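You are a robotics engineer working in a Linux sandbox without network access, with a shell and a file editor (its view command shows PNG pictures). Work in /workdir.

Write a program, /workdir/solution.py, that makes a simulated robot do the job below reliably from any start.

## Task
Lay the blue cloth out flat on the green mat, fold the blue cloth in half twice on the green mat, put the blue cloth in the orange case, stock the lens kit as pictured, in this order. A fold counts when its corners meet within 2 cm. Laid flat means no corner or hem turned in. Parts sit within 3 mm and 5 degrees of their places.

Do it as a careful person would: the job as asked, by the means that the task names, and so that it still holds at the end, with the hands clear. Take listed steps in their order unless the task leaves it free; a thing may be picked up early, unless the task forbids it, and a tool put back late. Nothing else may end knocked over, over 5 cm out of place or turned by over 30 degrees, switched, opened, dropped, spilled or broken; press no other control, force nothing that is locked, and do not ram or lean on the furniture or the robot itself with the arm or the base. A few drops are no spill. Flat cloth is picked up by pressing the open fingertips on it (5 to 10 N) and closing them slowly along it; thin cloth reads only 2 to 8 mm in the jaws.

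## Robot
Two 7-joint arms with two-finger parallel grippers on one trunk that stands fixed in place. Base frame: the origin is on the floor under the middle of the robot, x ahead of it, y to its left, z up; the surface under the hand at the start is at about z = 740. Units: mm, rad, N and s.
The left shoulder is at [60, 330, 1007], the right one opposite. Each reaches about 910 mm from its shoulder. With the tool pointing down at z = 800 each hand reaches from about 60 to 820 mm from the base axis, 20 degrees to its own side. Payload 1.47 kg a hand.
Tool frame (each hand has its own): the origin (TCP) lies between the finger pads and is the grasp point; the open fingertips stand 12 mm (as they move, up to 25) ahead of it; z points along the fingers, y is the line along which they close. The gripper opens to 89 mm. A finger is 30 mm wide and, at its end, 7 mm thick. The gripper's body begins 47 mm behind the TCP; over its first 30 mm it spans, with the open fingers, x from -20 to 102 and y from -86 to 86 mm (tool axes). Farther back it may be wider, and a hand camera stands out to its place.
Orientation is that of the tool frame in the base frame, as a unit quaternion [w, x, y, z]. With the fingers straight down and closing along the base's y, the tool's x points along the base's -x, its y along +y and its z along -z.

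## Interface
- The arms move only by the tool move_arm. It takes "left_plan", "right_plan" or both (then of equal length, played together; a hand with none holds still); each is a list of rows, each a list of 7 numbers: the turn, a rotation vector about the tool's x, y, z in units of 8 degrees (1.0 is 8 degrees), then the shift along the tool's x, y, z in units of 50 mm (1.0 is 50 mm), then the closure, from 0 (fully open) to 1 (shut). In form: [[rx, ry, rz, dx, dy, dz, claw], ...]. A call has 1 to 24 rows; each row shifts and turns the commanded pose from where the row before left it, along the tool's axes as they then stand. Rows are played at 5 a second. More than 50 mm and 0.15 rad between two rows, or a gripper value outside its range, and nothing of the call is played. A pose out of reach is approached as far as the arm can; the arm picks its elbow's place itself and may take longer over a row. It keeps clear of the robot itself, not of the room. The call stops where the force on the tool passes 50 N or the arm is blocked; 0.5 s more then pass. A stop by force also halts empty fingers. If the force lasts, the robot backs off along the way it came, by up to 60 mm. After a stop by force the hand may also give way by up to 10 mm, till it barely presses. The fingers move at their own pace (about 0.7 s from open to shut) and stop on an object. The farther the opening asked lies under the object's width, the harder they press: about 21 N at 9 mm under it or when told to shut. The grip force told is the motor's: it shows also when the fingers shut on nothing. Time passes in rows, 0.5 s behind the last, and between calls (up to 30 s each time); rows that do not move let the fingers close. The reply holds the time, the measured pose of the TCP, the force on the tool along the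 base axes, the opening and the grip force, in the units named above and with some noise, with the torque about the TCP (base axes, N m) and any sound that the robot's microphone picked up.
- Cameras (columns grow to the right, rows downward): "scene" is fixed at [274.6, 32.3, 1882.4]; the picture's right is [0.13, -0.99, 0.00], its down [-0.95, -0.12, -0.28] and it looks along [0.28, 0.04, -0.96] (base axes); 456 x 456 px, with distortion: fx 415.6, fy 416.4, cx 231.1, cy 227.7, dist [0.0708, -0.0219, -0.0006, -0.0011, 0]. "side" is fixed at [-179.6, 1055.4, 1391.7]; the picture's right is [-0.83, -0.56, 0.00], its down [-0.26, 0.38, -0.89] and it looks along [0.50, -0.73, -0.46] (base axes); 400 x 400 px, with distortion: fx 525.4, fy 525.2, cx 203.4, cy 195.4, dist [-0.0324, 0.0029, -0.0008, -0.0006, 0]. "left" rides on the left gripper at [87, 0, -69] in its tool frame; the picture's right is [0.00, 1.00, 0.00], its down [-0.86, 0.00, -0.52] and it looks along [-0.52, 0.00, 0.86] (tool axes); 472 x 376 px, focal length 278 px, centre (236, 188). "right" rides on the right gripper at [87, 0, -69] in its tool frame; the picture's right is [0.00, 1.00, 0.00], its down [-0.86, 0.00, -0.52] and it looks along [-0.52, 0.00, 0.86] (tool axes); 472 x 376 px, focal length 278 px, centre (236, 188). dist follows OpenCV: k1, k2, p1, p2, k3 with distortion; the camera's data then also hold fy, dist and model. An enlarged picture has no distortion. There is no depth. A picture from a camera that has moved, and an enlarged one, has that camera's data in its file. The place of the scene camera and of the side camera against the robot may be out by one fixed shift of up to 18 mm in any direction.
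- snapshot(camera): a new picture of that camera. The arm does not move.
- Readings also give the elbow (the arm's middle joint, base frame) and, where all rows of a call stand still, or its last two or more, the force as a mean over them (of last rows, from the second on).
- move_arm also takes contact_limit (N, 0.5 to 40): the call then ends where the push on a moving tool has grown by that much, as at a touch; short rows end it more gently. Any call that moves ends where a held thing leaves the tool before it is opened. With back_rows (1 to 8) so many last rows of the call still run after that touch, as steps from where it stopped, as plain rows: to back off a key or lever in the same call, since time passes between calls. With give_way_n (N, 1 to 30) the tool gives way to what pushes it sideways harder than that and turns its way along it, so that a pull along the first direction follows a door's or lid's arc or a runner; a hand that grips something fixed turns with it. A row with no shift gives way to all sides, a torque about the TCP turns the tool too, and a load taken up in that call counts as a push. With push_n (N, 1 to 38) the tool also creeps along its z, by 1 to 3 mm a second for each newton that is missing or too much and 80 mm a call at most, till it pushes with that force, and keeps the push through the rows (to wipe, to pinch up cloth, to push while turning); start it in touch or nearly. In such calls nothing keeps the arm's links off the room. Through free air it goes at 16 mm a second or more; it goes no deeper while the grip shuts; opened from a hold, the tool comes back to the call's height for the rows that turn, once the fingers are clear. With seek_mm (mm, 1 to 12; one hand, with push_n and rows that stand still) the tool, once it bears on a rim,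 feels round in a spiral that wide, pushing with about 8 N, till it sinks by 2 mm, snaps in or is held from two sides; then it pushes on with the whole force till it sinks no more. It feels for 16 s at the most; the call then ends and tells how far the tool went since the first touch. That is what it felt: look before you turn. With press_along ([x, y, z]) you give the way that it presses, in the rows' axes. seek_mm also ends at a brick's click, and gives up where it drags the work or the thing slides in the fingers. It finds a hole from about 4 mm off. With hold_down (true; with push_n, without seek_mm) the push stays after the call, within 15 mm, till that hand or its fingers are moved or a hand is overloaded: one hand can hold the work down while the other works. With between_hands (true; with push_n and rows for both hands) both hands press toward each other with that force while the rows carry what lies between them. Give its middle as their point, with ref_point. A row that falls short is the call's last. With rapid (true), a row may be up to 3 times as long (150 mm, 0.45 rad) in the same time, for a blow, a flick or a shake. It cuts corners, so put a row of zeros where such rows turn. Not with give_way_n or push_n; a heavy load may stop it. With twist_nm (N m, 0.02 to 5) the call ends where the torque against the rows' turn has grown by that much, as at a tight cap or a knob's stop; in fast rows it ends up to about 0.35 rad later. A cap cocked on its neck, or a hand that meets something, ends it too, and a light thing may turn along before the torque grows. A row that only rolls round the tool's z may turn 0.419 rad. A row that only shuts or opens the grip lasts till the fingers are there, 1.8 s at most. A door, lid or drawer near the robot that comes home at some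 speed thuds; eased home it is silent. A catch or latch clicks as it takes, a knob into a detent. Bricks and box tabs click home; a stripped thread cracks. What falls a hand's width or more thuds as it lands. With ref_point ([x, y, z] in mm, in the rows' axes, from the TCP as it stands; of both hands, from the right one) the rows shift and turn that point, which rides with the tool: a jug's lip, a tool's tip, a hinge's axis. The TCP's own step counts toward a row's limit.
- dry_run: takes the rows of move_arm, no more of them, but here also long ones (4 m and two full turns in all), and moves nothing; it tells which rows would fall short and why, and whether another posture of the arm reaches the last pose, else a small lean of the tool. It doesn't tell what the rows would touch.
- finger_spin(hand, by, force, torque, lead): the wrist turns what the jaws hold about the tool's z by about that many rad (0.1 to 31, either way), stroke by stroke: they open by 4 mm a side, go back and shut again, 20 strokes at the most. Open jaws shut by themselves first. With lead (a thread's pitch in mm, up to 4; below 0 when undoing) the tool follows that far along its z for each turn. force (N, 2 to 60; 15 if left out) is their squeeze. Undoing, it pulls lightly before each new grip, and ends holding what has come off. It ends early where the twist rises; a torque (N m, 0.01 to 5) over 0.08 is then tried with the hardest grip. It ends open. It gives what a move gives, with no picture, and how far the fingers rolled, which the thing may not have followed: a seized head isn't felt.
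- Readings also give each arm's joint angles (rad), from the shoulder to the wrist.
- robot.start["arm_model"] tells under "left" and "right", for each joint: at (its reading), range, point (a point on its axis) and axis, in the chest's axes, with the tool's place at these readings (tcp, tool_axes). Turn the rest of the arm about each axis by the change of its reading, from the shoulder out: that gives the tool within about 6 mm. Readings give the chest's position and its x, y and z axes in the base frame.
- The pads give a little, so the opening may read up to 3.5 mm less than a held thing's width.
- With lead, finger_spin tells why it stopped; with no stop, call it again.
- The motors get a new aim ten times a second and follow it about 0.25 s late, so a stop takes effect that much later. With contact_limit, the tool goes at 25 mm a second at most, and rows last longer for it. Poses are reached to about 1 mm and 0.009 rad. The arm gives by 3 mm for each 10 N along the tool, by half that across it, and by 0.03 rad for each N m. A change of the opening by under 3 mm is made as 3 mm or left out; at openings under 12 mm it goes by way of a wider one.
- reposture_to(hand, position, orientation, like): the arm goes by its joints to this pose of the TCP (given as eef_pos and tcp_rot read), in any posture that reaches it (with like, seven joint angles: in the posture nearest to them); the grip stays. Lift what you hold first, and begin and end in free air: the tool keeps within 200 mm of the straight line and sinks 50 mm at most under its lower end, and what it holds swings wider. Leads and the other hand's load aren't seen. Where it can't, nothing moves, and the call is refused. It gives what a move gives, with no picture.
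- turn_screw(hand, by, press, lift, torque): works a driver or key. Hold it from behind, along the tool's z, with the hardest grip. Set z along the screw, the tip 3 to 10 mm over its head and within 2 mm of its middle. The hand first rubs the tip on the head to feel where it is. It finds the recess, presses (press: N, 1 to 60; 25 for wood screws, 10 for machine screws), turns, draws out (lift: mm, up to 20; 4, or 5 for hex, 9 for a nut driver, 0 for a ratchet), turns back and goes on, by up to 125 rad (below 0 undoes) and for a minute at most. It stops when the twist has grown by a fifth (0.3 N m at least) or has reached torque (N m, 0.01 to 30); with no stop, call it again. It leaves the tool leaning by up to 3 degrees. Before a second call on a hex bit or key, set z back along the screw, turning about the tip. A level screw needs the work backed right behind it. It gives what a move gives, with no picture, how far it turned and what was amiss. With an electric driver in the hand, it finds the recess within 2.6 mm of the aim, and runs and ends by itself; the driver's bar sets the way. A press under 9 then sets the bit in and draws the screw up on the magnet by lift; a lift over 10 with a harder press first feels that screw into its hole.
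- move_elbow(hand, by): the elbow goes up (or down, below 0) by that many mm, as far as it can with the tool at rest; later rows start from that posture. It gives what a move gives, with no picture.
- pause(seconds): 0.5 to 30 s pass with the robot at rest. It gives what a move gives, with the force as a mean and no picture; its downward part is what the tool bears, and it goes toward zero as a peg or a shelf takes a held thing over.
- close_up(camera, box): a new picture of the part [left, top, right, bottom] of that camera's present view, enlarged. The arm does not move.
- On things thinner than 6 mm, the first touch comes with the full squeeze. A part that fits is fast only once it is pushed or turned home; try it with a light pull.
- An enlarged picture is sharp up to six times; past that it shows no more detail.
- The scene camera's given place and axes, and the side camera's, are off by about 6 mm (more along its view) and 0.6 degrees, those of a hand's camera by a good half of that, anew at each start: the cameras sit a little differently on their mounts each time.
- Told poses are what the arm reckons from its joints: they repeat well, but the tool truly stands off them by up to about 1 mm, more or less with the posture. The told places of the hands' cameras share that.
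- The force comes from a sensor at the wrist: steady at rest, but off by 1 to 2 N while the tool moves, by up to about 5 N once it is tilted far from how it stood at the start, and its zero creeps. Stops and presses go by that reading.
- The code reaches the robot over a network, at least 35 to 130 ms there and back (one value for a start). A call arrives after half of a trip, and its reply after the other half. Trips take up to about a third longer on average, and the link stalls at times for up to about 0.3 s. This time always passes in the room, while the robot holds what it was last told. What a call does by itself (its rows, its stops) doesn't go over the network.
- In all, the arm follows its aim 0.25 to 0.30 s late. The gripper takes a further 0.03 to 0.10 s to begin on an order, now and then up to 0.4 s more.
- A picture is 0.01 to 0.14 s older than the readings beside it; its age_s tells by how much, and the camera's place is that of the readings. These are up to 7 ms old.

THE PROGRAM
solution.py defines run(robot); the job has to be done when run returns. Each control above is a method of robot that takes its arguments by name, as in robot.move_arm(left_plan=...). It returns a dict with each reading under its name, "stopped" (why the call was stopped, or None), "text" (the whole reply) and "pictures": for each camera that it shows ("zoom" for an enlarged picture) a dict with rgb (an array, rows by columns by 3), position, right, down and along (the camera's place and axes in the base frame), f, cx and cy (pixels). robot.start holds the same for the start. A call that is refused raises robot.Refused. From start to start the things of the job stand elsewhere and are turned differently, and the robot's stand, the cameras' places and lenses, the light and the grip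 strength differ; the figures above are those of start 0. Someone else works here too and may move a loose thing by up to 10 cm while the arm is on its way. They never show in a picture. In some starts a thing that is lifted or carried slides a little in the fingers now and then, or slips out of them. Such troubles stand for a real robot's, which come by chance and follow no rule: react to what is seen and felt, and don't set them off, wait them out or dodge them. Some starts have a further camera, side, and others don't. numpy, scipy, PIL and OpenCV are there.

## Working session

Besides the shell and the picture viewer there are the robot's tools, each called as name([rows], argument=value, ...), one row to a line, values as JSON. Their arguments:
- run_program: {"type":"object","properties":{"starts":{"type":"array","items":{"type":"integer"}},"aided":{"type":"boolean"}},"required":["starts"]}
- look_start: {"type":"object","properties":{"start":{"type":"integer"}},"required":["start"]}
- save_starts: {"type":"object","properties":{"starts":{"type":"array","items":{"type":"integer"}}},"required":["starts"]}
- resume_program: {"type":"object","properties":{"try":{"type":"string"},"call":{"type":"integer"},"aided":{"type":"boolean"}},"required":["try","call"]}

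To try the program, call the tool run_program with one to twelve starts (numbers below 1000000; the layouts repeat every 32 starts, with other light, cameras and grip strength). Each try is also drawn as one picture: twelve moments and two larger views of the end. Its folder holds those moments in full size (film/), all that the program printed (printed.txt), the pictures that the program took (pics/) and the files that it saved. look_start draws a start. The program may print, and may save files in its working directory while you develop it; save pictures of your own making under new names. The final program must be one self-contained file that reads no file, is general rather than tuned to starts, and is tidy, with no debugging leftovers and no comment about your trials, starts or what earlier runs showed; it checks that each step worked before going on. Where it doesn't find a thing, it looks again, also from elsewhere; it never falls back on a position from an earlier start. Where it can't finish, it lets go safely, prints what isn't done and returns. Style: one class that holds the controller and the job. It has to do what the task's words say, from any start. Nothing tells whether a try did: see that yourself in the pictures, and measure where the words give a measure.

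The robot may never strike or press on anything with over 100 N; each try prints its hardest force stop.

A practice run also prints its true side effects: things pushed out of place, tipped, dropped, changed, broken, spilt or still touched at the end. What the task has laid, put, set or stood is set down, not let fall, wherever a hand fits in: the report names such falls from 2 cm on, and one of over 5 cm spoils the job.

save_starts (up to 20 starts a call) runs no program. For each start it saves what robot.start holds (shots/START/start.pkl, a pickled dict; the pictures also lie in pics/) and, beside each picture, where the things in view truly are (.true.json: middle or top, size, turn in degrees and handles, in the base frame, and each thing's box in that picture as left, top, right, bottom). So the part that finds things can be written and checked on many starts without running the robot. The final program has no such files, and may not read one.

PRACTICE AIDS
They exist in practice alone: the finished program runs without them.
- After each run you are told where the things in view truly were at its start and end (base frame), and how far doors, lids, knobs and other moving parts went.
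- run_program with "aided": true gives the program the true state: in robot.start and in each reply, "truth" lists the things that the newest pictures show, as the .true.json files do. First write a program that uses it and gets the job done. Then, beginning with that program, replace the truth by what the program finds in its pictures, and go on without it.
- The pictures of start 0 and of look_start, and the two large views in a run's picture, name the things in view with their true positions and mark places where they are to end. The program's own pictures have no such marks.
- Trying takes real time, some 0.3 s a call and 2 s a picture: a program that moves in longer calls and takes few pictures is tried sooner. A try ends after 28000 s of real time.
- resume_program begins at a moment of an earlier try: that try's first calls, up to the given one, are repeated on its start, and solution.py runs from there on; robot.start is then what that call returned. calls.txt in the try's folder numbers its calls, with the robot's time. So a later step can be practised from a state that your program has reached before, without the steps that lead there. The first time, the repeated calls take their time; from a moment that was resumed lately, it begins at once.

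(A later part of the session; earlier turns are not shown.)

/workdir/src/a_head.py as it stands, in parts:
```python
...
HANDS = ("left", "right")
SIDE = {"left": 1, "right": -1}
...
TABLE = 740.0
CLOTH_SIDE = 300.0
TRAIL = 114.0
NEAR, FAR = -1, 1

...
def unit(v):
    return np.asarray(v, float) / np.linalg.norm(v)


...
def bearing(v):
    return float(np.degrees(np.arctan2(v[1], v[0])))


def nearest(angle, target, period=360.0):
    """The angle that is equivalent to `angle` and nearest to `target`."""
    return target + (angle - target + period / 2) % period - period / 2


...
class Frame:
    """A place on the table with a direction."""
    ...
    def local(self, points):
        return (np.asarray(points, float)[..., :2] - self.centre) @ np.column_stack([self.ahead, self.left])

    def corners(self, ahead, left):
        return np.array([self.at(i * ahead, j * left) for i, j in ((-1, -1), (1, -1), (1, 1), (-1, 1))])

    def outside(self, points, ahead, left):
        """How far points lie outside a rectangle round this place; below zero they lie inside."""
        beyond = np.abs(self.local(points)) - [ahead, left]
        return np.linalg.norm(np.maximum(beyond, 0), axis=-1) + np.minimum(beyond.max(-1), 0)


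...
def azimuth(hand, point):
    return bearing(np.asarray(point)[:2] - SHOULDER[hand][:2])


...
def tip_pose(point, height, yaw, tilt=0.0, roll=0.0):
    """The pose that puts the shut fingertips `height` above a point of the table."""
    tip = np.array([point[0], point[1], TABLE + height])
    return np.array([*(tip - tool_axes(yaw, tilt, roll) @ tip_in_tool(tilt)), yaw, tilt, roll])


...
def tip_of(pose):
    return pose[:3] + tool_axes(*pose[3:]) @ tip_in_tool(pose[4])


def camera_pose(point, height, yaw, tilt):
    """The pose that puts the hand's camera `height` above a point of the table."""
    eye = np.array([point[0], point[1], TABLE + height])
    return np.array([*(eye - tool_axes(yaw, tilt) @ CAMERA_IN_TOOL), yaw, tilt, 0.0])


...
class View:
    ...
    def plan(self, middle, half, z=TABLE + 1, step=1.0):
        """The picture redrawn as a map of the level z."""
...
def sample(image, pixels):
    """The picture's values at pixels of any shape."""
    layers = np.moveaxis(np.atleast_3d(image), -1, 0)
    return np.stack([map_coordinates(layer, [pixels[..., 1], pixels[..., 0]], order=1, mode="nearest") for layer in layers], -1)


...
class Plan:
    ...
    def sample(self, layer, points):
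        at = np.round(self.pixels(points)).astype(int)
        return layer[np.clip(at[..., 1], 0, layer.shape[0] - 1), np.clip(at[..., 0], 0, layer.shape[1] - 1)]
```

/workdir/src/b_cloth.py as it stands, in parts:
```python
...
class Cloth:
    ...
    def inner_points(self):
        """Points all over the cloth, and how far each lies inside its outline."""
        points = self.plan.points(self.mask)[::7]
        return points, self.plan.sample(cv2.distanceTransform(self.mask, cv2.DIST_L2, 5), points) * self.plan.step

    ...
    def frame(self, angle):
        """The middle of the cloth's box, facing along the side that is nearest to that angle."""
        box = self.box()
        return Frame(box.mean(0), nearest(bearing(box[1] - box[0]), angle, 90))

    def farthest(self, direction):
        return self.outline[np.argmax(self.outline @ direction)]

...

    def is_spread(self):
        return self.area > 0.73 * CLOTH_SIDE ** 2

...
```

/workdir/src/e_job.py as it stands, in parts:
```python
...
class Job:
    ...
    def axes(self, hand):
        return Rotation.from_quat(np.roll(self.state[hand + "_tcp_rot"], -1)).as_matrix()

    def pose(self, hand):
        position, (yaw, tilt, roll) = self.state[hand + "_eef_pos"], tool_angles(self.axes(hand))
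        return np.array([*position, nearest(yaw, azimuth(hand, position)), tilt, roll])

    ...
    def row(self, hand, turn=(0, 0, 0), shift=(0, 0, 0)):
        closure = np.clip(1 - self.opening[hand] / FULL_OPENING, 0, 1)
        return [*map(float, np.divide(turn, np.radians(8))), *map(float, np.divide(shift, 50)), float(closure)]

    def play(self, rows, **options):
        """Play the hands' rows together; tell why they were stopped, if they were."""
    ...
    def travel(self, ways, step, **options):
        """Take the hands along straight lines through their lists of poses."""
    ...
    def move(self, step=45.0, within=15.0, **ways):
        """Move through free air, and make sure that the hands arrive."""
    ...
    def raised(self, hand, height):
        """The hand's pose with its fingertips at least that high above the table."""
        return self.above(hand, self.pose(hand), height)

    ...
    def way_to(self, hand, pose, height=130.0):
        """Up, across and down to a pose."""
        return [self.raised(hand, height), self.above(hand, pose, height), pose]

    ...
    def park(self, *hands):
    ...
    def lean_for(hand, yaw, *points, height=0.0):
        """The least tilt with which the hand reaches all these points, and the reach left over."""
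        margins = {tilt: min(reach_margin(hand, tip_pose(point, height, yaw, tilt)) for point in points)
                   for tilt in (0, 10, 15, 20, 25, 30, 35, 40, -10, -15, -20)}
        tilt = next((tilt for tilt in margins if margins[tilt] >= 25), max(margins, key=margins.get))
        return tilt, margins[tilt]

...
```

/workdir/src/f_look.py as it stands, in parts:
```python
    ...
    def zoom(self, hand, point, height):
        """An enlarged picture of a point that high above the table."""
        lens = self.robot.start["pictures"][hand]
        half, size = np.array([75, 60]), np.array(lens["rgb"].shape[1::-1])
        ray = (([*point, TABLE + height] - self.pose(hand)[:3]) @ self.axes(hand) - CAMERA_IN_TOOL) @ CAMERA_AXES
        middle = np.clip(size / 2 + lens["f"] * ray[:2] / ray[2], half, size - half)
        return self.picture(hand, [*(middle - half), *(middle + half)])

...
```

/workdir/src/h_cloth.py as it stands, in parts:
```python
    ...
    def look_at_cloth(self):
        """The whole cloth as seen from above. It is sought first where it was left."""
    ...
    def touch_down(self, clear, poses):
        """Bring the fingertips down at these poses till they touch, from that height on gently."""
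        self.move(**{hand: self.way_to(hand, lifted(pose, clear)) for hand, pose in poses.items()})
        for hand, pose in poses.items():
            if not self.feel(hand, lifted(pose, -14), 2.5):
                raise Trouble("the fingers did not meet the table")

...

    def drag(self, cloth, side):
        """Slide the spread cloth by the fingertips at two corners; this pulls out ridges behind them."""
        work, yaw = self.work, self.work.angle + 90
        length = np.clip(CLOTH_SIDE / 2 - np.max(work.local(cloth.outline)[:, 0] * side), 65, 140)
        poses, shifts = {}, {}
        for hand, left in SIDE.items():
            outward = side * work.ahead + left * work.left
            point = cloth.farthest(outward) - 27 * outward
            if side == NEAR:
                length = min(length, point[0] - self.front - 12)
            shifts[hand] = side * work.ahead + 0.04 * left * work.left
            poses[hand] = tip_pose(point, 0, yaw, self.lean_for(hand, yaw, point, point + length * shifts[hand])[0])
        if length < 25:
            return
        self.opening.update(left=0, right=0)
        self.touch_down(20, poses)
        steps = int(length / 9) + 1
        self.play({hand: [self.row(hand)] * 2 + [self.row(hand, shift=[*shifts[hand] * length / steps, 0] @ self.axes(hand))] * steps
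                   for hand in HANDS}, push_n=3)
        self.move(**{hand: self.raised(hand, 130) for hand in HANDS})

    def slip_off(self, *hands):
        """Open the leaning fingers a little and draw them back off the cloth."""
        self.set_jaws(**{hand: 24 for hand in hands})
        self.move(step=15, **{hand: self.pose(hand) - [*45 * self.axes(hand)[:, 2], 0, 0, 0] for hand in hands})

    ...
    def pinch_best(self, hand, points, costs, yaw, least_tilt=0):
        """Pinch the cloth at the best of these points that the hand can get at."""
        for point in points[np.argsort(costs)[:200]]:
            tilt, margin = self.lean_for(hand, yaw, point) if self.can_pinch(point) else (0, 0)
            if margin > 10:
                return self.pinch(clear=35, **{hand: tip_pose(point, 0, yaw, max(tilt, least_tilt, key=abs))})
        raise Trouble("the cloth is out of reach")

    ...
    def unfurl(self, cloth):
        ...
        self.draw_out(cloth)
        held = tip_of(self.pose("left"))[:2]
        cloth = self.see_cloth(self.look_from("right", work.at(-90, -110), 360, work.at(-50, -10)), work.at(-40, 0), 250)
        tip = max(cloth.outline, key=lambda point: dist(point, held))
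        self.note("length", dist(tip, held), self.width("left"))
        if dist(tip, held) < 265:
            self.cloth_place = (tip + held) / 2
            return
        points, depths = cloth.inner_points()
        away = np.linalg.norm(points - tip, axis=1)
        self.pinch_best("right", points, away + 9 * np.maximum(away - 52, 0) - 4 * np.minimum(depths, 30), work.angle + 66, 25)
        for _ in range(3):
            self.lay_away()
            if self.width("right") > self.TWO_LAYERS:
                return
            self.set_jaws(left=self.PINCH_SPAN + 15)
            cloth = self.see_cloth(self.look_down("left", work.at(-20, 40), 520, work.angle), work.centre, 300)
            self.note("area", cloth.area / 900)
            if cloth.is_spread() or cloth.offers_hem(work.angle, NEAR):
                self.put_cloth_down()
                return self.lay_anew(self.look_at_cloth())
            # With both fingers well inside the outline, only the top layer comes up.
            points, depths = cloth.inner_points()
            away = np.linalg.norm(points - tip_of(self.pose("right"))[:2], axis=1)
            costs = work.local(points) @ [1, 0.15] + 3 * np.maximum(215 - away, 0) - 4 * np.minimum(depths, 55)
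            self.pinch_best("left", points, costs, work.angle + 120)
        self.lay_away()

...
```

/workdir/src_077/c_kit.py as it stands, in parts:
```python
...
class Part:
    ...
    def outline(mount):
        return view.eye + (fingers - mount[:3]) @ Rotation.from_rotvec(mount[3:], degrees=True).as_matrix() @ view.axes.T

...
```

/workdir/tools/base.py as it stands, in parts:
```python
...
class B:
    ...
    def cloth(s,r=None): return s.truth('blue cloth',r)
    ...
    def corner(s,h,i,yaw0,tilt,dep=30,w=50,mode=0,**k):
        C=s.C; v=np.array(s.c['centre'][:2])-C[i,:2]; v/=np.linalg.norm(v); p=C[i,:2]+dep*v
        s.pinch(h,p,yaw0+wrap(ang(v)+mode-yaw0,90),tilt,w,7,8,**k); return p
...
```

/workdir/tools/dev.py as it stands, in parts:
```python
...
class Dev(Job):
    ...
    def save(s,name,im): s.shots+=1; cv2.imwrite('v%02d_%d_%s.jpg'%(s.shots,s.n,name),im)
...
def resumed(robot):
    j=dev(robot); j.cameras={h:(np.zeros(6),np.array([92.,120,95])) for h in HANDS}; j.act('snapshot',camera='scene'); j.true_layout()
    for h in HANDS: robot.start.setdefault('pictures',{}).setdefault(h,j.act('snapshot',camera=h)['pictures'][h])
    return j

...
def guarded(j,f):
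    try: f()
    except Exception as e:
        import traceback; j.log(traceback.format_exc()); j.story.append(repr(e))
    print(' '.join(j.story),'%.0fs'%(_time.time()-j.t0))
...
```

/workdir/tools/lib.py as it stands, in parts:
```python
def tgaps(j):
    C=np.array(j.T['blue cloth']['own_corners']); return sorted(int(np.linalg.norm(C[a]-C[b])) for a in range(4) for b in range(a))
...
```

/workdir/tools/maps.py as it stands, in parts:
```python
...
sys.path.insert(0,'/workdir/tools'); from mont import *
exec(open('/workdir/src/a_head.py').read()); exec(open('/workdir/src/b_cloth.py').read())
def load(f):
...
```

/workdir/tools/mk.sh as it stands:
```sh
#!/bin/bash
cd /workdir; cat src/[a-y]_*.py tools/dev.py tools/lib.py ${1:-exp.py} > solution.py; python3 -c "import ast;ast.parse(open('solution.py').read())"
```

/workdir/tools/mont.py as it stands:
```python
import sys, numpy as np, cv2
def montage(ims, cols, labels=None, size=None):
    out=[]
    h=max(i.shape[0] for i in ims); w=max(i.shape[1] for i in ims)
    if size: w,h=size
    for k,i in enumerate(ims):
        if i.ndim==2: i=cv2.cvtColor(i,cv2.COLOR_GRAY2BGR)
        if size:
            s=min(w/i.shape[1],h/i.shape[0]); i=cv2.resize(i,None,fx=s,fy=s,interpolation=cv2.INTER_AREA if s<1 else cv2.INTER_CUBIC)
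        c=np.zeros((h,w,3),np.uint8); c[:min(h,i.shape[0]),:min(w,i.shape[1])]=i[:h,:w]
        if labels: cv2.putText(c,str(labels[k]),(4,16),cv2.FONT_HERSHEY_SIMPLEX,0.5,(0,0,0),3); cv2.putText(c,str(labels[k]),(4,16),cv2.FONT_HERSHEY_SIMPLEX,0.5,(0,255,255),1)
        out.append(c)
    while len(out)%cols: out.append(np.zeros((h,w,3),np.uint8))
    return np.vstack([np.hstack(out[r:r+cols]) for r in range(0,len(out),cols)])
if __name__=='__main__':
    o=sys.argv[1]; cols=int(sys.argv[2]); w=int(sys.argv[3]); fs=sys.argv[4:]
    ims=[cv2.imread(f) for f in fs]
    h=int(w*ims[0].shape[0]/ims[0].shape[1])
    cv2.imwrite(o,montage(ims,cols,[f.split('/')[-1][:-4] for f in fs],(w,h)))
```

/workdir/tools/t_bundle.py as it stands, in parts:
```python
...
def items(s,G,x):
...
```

View /workdir/view/a.png

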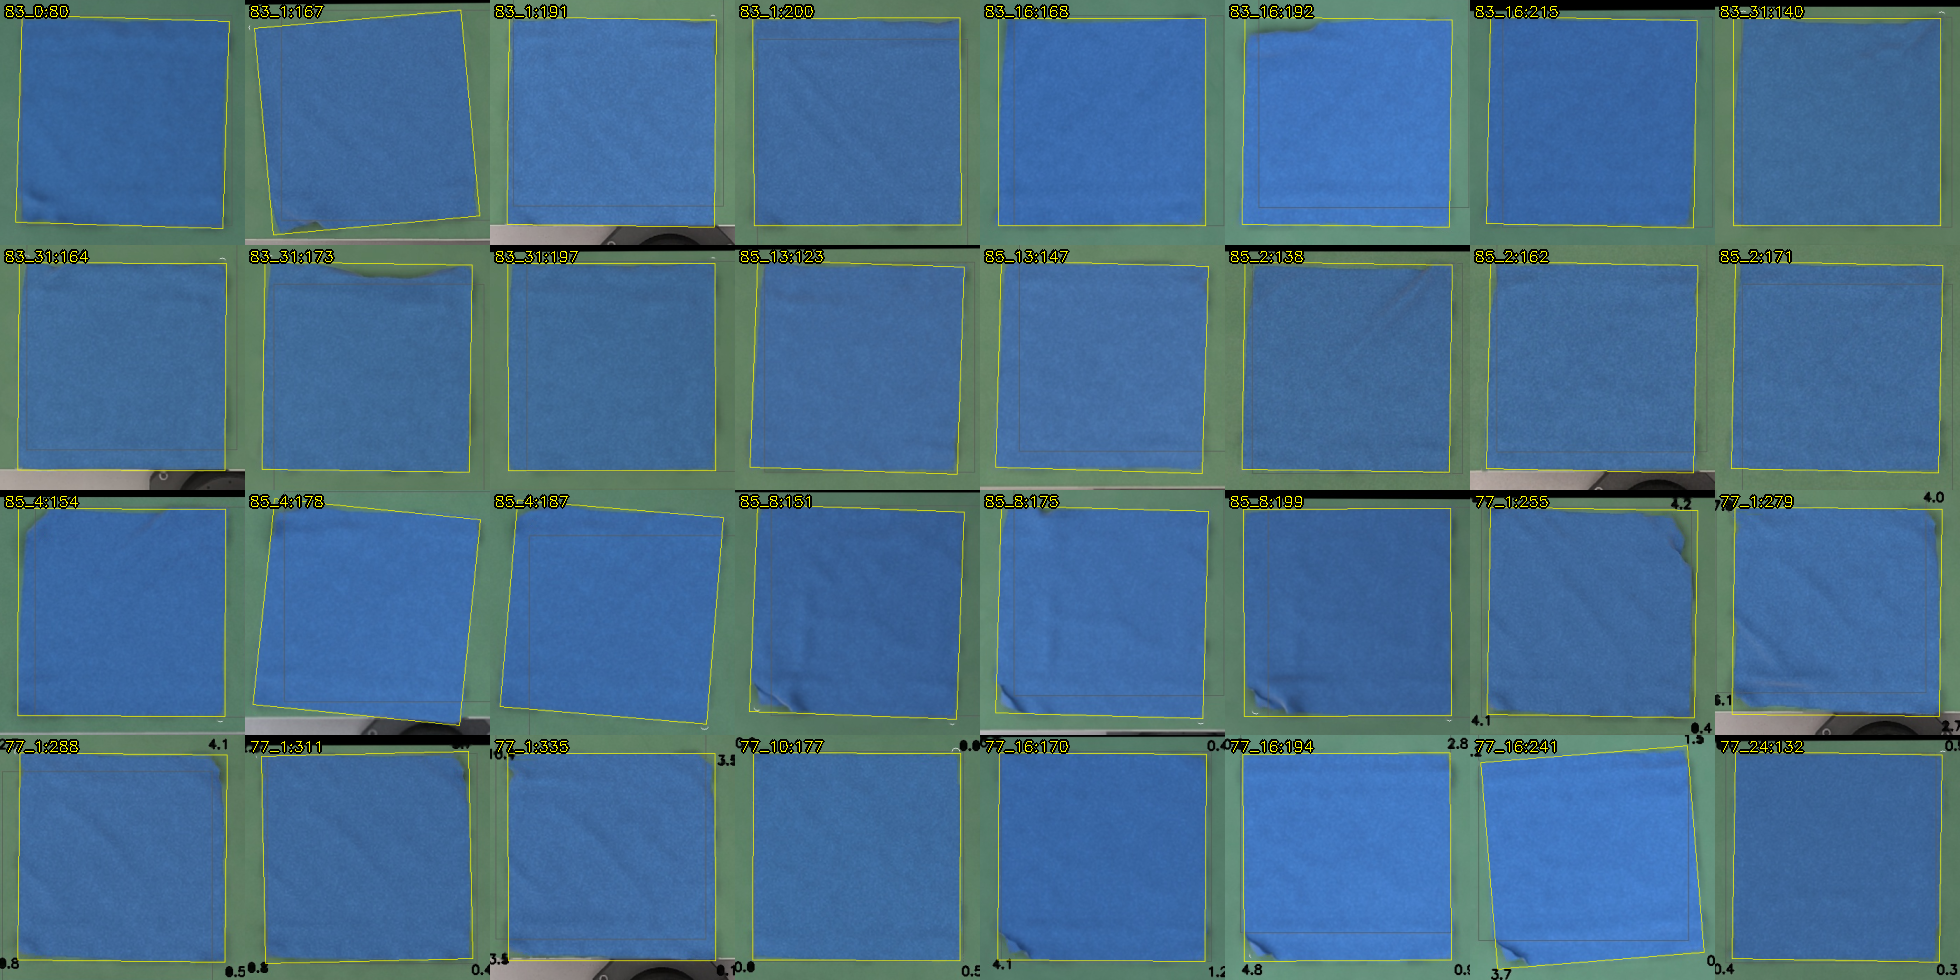

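```bash
cd /workdir; cp -r src src_089; python3 - <<'P'
import re
s=open('src/b_cloth.py').read()
s=s.replace('''    def is_spread(self):''','''    def flat_corners(self, angle):
        """Where the four corners of the spread cloth lie, and where they belong in the flat square that fits it best."""
        half, rough = HEM_LENGTH / 2, self.frame(angle)
        x, y, angle = least_squares(lambda place: Frame(place[:2], place[2]).outside(self.outline[::6], half, half),
                                    [*rough.centre, rough.angle], loss="cauchy", f_scale=2).x
        square = Frame(np.array([x, y]), angle).corners(half, half)
        return np.array([self.farthest(corner - [x, y]) for corner in square]), square

    def is_spread(self):''')
s=s.replace('''        """Points all over the cloth, and how far each lies inside its outline."""
        points = self.plan.points(self.mask)[::7]
        return points, self.plan.sample(cv2.distanceTransform(self.mask, cv2.DIST_L2, 5), points) * self.plan.step''','''        """Points all over the cloth, how far each lies inside its outline, and how far from a crease."""
        points = self.plan.points(self.mask)[::7]
        smooth = 1 - cv2.morphologyEx(self.creases.astype(np.uint8), cv2.MORPH_OPEN, np.ones((2, 2)))
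        return points, *(self.plan.sample(cv2.distanceTransform(mask, cv2.DIST_L2, 5), points) * self.plan.step
                         for mask in (self.mask, smooth))''')
open('src/b_cloth.py','w').write(s)
s=open('src/a_head.py').read()
s=s.replace("CLOTH_SIDE = 300.0\n","CLOTH_SIDE = 300.0\nHEM_LENGTH = 293.0\n")
open('src/a_head.py','w').write(s)
s=open('src/h_cloth.py').read()
a=s.index("    def drag(self"); b=s.index("    def slip_off")
s=s[:a]+'''    def slide(self, strokes_by_hand):
        """Press the shut fingertips on the cloth and slide them; a stroke is a point, a shift and a yaw."""
        poses = {hand: tip_pose(point, 0, yaw, self.lean_for(hand, yaw, point, point + shift)[0])
                 for hand, (point, shift, yaw) in strokes_by_hand.items()}
        self.opening.update({hand: 0 for hand in poses})
        self.touch_down(25, poses)
        steps = int(max(np.linalg.norm(shift) for _, shift, _ in strokes_by_hand.values()) / 9) + 2
        self.play({hand: [self.row(hand)] * 2 + [self.row(hand, shift=[*shift / steps, 0] @ self.axes(hand))] * steps + [self.row(hand)]
                   for hand, (_, shift, _) in strokes_by_hand.items()}, push_n=3)
        self.move(**{hand: self.raised(hand, 130) for hand in poses})

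    def drag(self, cloth, side):
        """Slide the spread cloth by two corners; this pulls out ridges and tucks behind them."""
        work = self.work
        length = np.clip(CLOTH_SIDE / 2 - np.max(work.local(cloth.outline)[:, 0] * side), 65, 140)
        outwards = {hand: side * work.ahead + left * work.left for hand, left in SIDE.items()}
        points = {hand: cloth.farthest(outward) - 20 * outward for hand, outward in outwards.items()}
        if side == NEAR:
            length = min(length, min(point[0] for point in points.values()) - self.front - 12)
        if length > 25:
            self.slide({hand: (points[hand], length * (side * work.ahead + 0.04 * left * work.left), work.angle + 90)
                        for hand, left in SIDE.items()})

    def stretch(self, cloth):
        """Slide the corner that lies worst, and the one opposite, out to where they belong."""
        tips, square = cloth.flat_corners(self.work.angle)
        worst = np.argmax(np.linalg.norm(square - tips, axis=1))
        pair, strokes_by_hand = sorted([worst, (worst + 2) % 4], key=lambda index: -square[index] @ self.work.left), {}
        for hand, index in zip(HANDS, pair):
            outward = unit(square[index] - square.mean(0))
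            yaw = nearest(bearing(outward) + 90, azimuth(hand, tips[index]), 180)
            strokes_by_hand[hand] = tips[index] - 16 * outward, square[index] - tips[index] + 3 * outward, yaw
        self.slide(strokes_by_hand)

'''+s[b:]
s=s.replace('''        points, depths = cloth.inner_points()
        away = np.linalg.norm(points - tip, axis=1)''','''        points, depths, _ = cloth.inner_points()
        away = np.linalg.norm(points - tip, axis=1)''')
s=s.replace('''            # With both fingers well inside the outline, only the top layer comes up.
            points, depths = cloth.inner_points()
            away = np.linalg.norm(points - tip_of(self.pose("right"))[:2], axis=1)
            costs = work.local(points) @ [1, 0.15] + 3 * np.maximum(215 - away, 0) - 4 * np.minimum(depths, 55)
            self.pinch_best("left", points, costs, work.angle + 120)''','''            # With both fingers on smooth cloth well inside the outline, only the top layer comes up.
            points, depths, clearances = cloth.inner_points()
            away = np.linalg.norm(points - tip_of(self.pose("right"))[:2], axis=1)
            costs = (work.local(points) @ [1, 0.15] + np.maximum(220 - away, 0) + 6 * np.maximum(180 - away, 0)
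                     - 3 * np.minimum(depths, 55) - 4 * np.minimum(depths, 30) - 5 * np.minimum(clearances, 36))
            self.pinch_best("left", points, costs, work.angle + 120, -12)''')
open('src/h_cloth.py','w').write(s)
P
cat > exp.py <<'E'
def corner_pic(j,cl,index):
    tips,sq=cl.flat_corners(j.work.angle); c=tips[index]; hand='left' if (c-sq.mean(0))@j.work.left>0 else 'right'
    j.park(*[h for h in HANDS if h!=hand]); j.opening[hand]=89; eye=c+[-90,0]
    j.travel({hand:j.way_to(hand,camera_pose(eye,200,0,46))},45); v=j.zoom(hand,c,3); j.save('corner',v.rgb[...,::-1])
def res(j,cl):
    tips,sq=cl.flat_corners(j.work.angle); r=np.linalg.norm(tips-sq,axis=1); j.story.append('r%s t%s'%(r.round().astype(int).tolist(),tgaps(j))); return r
def run(robot):
    j=resumed(robot); j.cloth_place=np.array(j.T['blue cloth']['centre'][:2])
    def f():
        cl=j.look_at_cloth(); w=np.argmax(res(j,cl)); corner_pic(j,cl,w)
        for k in range(3):
            j.stretch(cl); cl=j.look_at_cloth(); res(j,cl)
            if k!=1: corner_pic(j,cl,w)
    guarded(j,f)
E
tools/mk.sh
```

```text
(no output)
```

resume_program(try="085_start8", call=151, aided=true)

```text
start 8: the program ran to its end; ended at 431 s after 43 calls; force stops 0; side effects: none; picture: runs/090_start8/film.png
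truly, at the start (base frame, mm): blue cloth middle [614.0, 302.0, 763.0], its own corners [[580.0, 386.0, 746.0], [586.0, 288.0, 741.0], [628.0, 192.0, 741.0], [672.0, 336.0, 742.0]], 20% lying open; green mat top [675.0, 105.0, 740.0], turned 90.0 degrees; orange case top [621.0, -122.0, 744.0], turned 14.0 degrees; lens kit case middle [584.0, -131.0, 754.0], turned -166.0 degrees; lens fluid bottle middle [507.0, 131.0, 778.0], turned 107.0 degrees; swab tube middle [502.0, -338.0, 781.0], turned 110.0 degrees; tissue pot middle [665.0, 73.0, 763.0], turned 145.0 degrees; pen torch middle [391.0, -272.0, 772.0], turned 51.0 degrees; pocket microscope middle [564.0, 107.0, 764.0], turned 151.0 degrees
truly, at the end (base frame, mm): blue cloth middle [557.0, 234.0, 741.0], its own corners [[709.0, 375.0, 741.0], [416.0, 387.0, 741.0], [404.0, 90.0, 741.0], [700.0, 82.0, 741.0]], 100% lying open; green mat top [675.0, 105.0, 740.0], turned 90.0 degrees; orange case top [621.0, -122.0, 744.0], turned 14.0 degrees; lens kit case middle [584.0, -131.0, 754.0], turned -166.0 degrees; lens fluid bottle middle [600.0, -316.0, 778.0], turned 82.0 degrees; swab tube middle [502.0, -338.0, 781.0], turned 110.0 degrees; tissue pot middle [399.0, -206.0, 763.0], turned 152.0 degrees; pen torch middle [391.0, -272.0, 772.0], turned 51.0 degrees; pocket microscope middle [431.0, -327.0, 764.0], turned 111.0 degrees
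98 r[3, 2, 7, 17] t[278, 284, 287, 292, 399, 407] 99 r[4, 0, 8, 2] t[287, 291, 294, 294, 407, 417] 100 r[2, 2, 1, 4] t[292, 292, 295, 296, 412, 418] 100 r[1, 0, 2, 2] t[293, 293, 296, 297, 416, 417] 85s
```

resume_program(try="085_start4", call=154, aided=true)

```text
start 4: the program ran to its end; ended at 415 s after 42 calls; force stops 0; side effects: none; picture: runs/091_start4/film.png
truly, at the start (base frame, mm): blue cloth middle [691.0, 106.0, 760.0], its own corners [[667.0, 211.0, 745.0], [649.0, 127.0, 741.0], [657.0, 1.0, 741.0], [754.0, 132.0, 741.0]], 22% lying open; green mat top [725.0, 5.0, 740.0], turned 90.0 degrees; orange case top [677.0, -203.0, 744.0], turned 83.0 degrees; lens kit case middle [673.0, -241.0, 754.0], turned -97.0 degrees; lens fluid bottle middle [636.0, -12.0, 778.0], turned -131.0 degrees; swab tube middle [482.0, -136.0, 781.0], turned 146.0 degrees; tissue pot middle [485.0, -227.0, 763.0], turned -95.0 degrees; pen torch middle [436.0, -50.0, 772.0], turned -126.0 degrees; pocket microscope middle [591.0, -435.0, 764.0], turned -172.0 degrees
truly, at the end (base frame, mm): blue cloth middle [593.0, 215.0, 742.0], its own corners [[737.0, 76.0, 741.0], [453.0, 64.0, 741.0], [450.0, 347.0, 750.0], [709.0, 339.0, 743.0]], 92% lying open; green mat top [725.0, 5.0, 740.0], turned 90.0 degrees; orange case top [677.0, -203.0, 744.0], turned 83.0 degrees; lens kit case middle [673.0, -241.0, 754.0], turned -97.0 degrees; lens fluid bottle middle [480.0, -410.0, 778.0], turned -170.0 degrees; swab tube middle [449.0, -161.0, 781.0], turned 145.0 degrees; tissue pot middle [485.0, -227.0, 763.0], turned -95.0 degrees; pen torch middle [469.0, -319.0, 772.0], turned -161.0 degrees; pocket microscope middle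 [591.0, -435.0, 764.0], turned -172.0 degrees; burnt lens middle [785.0, 640.0, 755.0], turned 90.0 degrees; lens coaster middle [785.0, 640.0, 743.0], turned -90.0 degrees
95 r[6, 3, 41, 1] t[261, 261, 288, 294, 362, 415] 94 r[4, 11, 14, 11] t[259, 262, 290, 291, 381, 397] 93 r[3, 9, 18, 13] t[257, 263, 288, 288, 378, 396] 92 r[2, 13, 22, 13] t[259, 264, 283, 284, 375, 394] 94s
```

```bash
cd /workdir; ls -ld --time-style=full-iso runs/09*; python3 - <<'P'
import sys,glob,re; sys.path.insert(0,'tools')
from mont import *
ims=[];L=[]
for d in sorted(glob.glob('runs/*'))[-2:]:
    fs=sorted(glob.glob(d+'/v*corner.jpg'))[:3]+sorted(glob.glob(d+'/v*look*.jpg'))[-1:]
    for f in fs: ims.append(cv2.imread(f)); L.append(f[5:])
cv2.imwrite('view/a.png',montage(ims,4,L,(440,352)))
P
```

```text
drwxr-xr-x 4 agent agent 4096 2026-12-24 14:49:02.060638302 +0000 runs/090_start8
drwxr-xr-x 4 agent agent 4096 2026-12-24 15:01:59.312603396 +0000 runs/091_start4
```

View /workdir/view/a.png

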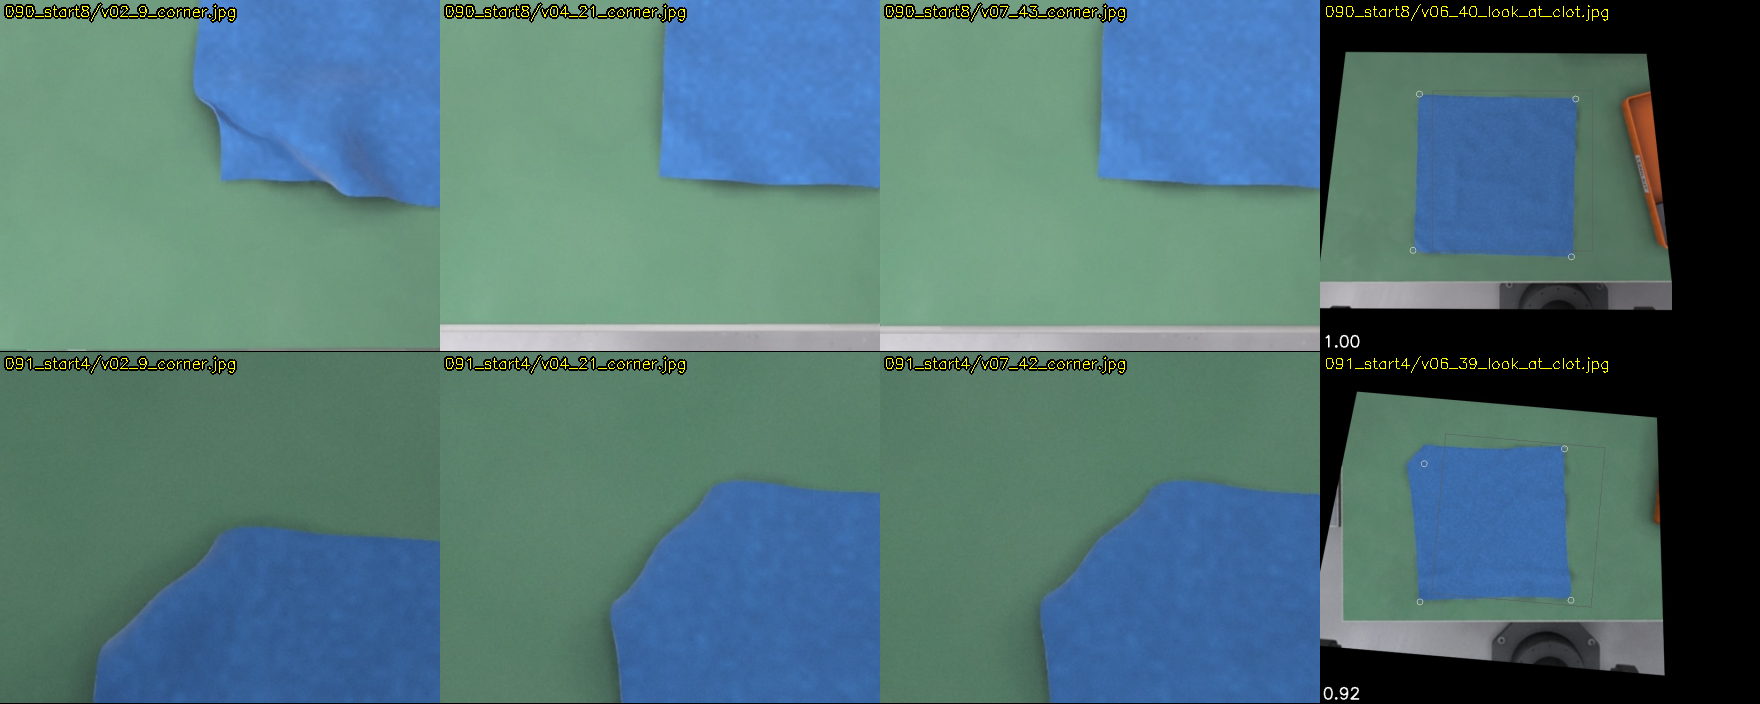

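```bash
cd /workdir; python3 - <<'P'
s=open('src/b_cloth.py').read()
s=s.replace('''    def is_spread(self):''','''    def breadth(self, tip, outward):
        """How broad the cloth is just behind a tip: about 20 at a sharp corner, and more at one that is turned in."""
        behind, across = Frame(tip, bearing(outward)).local(self.outline).T
        return float(np.ptp(across[behind > -8]))

    def is_spread(self):''')
open('src/b_cloth.py','w').write(s)
P
cat > exp.py <<'E'
def corner_pic(j,cl,index):
    tips,sq=cl.flat_corners(j.work.angle); c=tips[index]; hand='left' if (c-sq.mean(0))@j.work.left>0 else 'right'
    j.park(*[h for h in HANDS if h!=hand]); j.opening[hand]=89; eye=c+[-90,0]
    j.travel({hand:j.way_to(hand,camera_pose(eye,200,0,46))},45); v=j.zoom(hand,c,3); j.save('corner',v.rgb[...,::-1])
def res(j,cl):
    tips,sq=cl.flat_corners(j.work.angle); r=np.linalg.norm(tips-sq,axis=1); j.story.append('r%s b%s t%s'%(r.round().astype(int).tolist(),[int(cl.breadth(t,q-sq.mean(0))) for t,q in zip(tips,sq)],tgaps(j))); return r
def run(robot):
    j=resumed(robot); j.cloth_place=np.array(j.T['blue cloth']['centre'][:2])
    def f():
        cl=j.look_at_cloth(); w=np.argmax(res(j,cl)); tips,sq=cl.flat_corners(j.work.angle); out=unit(sq[w]-sq.mean(0))
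        j.slide({'left':(sq[w]-95*out,-60*out,nearest(bearing(out)+90,azimuth('left',tips[w]),180))})
        cl=j.look_at_cloth(); res(j,cl); corner_pic(j,cl,w)
        for k in range(3):
            j.stretch(cl); cl=j.look_at_cloth(); res(j,cl)
            if k!=1: corner_pic(j,cl,w)
    guarded(j,f)
E
tools/mk.sh
cat > tools/cm.py <<'P'
import sys,glob,re; sys.path.insert(0,'tools')
from mont import *
ims=[];L=[]
for d in sorted(glob.glob('runs/*'))[-1:]:
    fs=sorted(glob.glob(d+'/v*corner.jpg'))[:4]; fs+=['']*(4-len(fs)); fs+=sorted(glob.glob(d+'/v*look*.jpg'))[1:5]
    for f in fs: ims.append(cv2.imread(f) if f else np.zeros((9,9,3),np.uint8)); L.append(f[5:])
cv2.imwrite('view/a.png',montage(ims,4,L,(400,320)))
P
```

```text
(no output)
```

resume_program(try="085_start4", call=154, aided=true)

```text
start 4: the program ran to its end; ended at 435 s after 49 calls; force stops 0; side effects: none; picture: runs/092_start4/film.png
truly, at the start (base frame, mm): blue cloth middle [691.0, 106.0, 760.0], its own corners [[667.0, 211.0, 745.0], [649.0, 127.0, 741.0], [657.0, 1.0, 741.0], [754.0, 132.0, 741.0]], 22% lying open; green mat top [725.0, 5.0, 740.0], turned 90.0 degrees; orange case top [677.0, -203.0, 744.0], turned 83.0 degrees; lens kit case middle [673.0, -241.0, 754.0], turned -97.0 degrees; lens fluid bottle middle [636.0, -12.0, 778.0], turned -131.0 degrees; swab tube middle [482.0, -136.0, 781.0], turned 146.0 degrees; tissue pot middle [485.0, -227.0, 763.0], turned -95.0 degrees; pen torch middle [436.0, -50.0, 772.0], turned -126.0 degrees; pocket microscope middle [591.0, -435.0, 764.0], turned -172.0 degrees
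truly, at the end (base frame, mm): blue cloth middle [581.0, 190.0, 741.0], its own corners [[727.0, 39.0, 741.0], [431.0, 44.0, 741.0], [439.0, 339.0, 747.0], [731.0, 335.0, 741.0]], 100% lying open; green mat top [725.0, 5.0, 740.0], turned 90.0 degrees; orange case top [677.0, -203.0, 744.0], turned 83.0 degrees; lens kit case middle [673.0, -241.0, 754.0], turned -97.0 degrees; lens fluid bottle middle [480.0, -410.0, 778.0], turned -170.0 degrees; swab tube middle [449.0, -161.0, 781.0], turned 145.0 degrees; tissue pot middle [485.0, -227.0, 763.0], turned -95.0 degrees; pen torch middle [469.0, -319.0, 772.0], turned -161.0 degrees; pocket microscope middle [591.0, -435.0, 764.0], turned -172.0 degrees
95 r[6, 3, 41, 1] b[23, 17, 63, 18] t[261, 261, 288, 294, 362, 415] 83 r[6, 2, 81, 1] b[25, 19, 26, 18] t[243, 244, 289, 294, 331, 416] 100 r[1, 0, 1, 2] b[22, 18, 21, 18] t[290, 293, 295, 296, 413, 416] 100 r[1, 1, 1, 1] b[23, 19, 20, 19] t[292, 294, 295, 297, 416, 416] 100 r[1, 1, 1, 2] b[25, 16, 21, 17] t[292, 295, 296, 296, 415, 417] 139s
```

```bash
cd /workdir; python3 tools/cm.py
```

```text
(no output)
```

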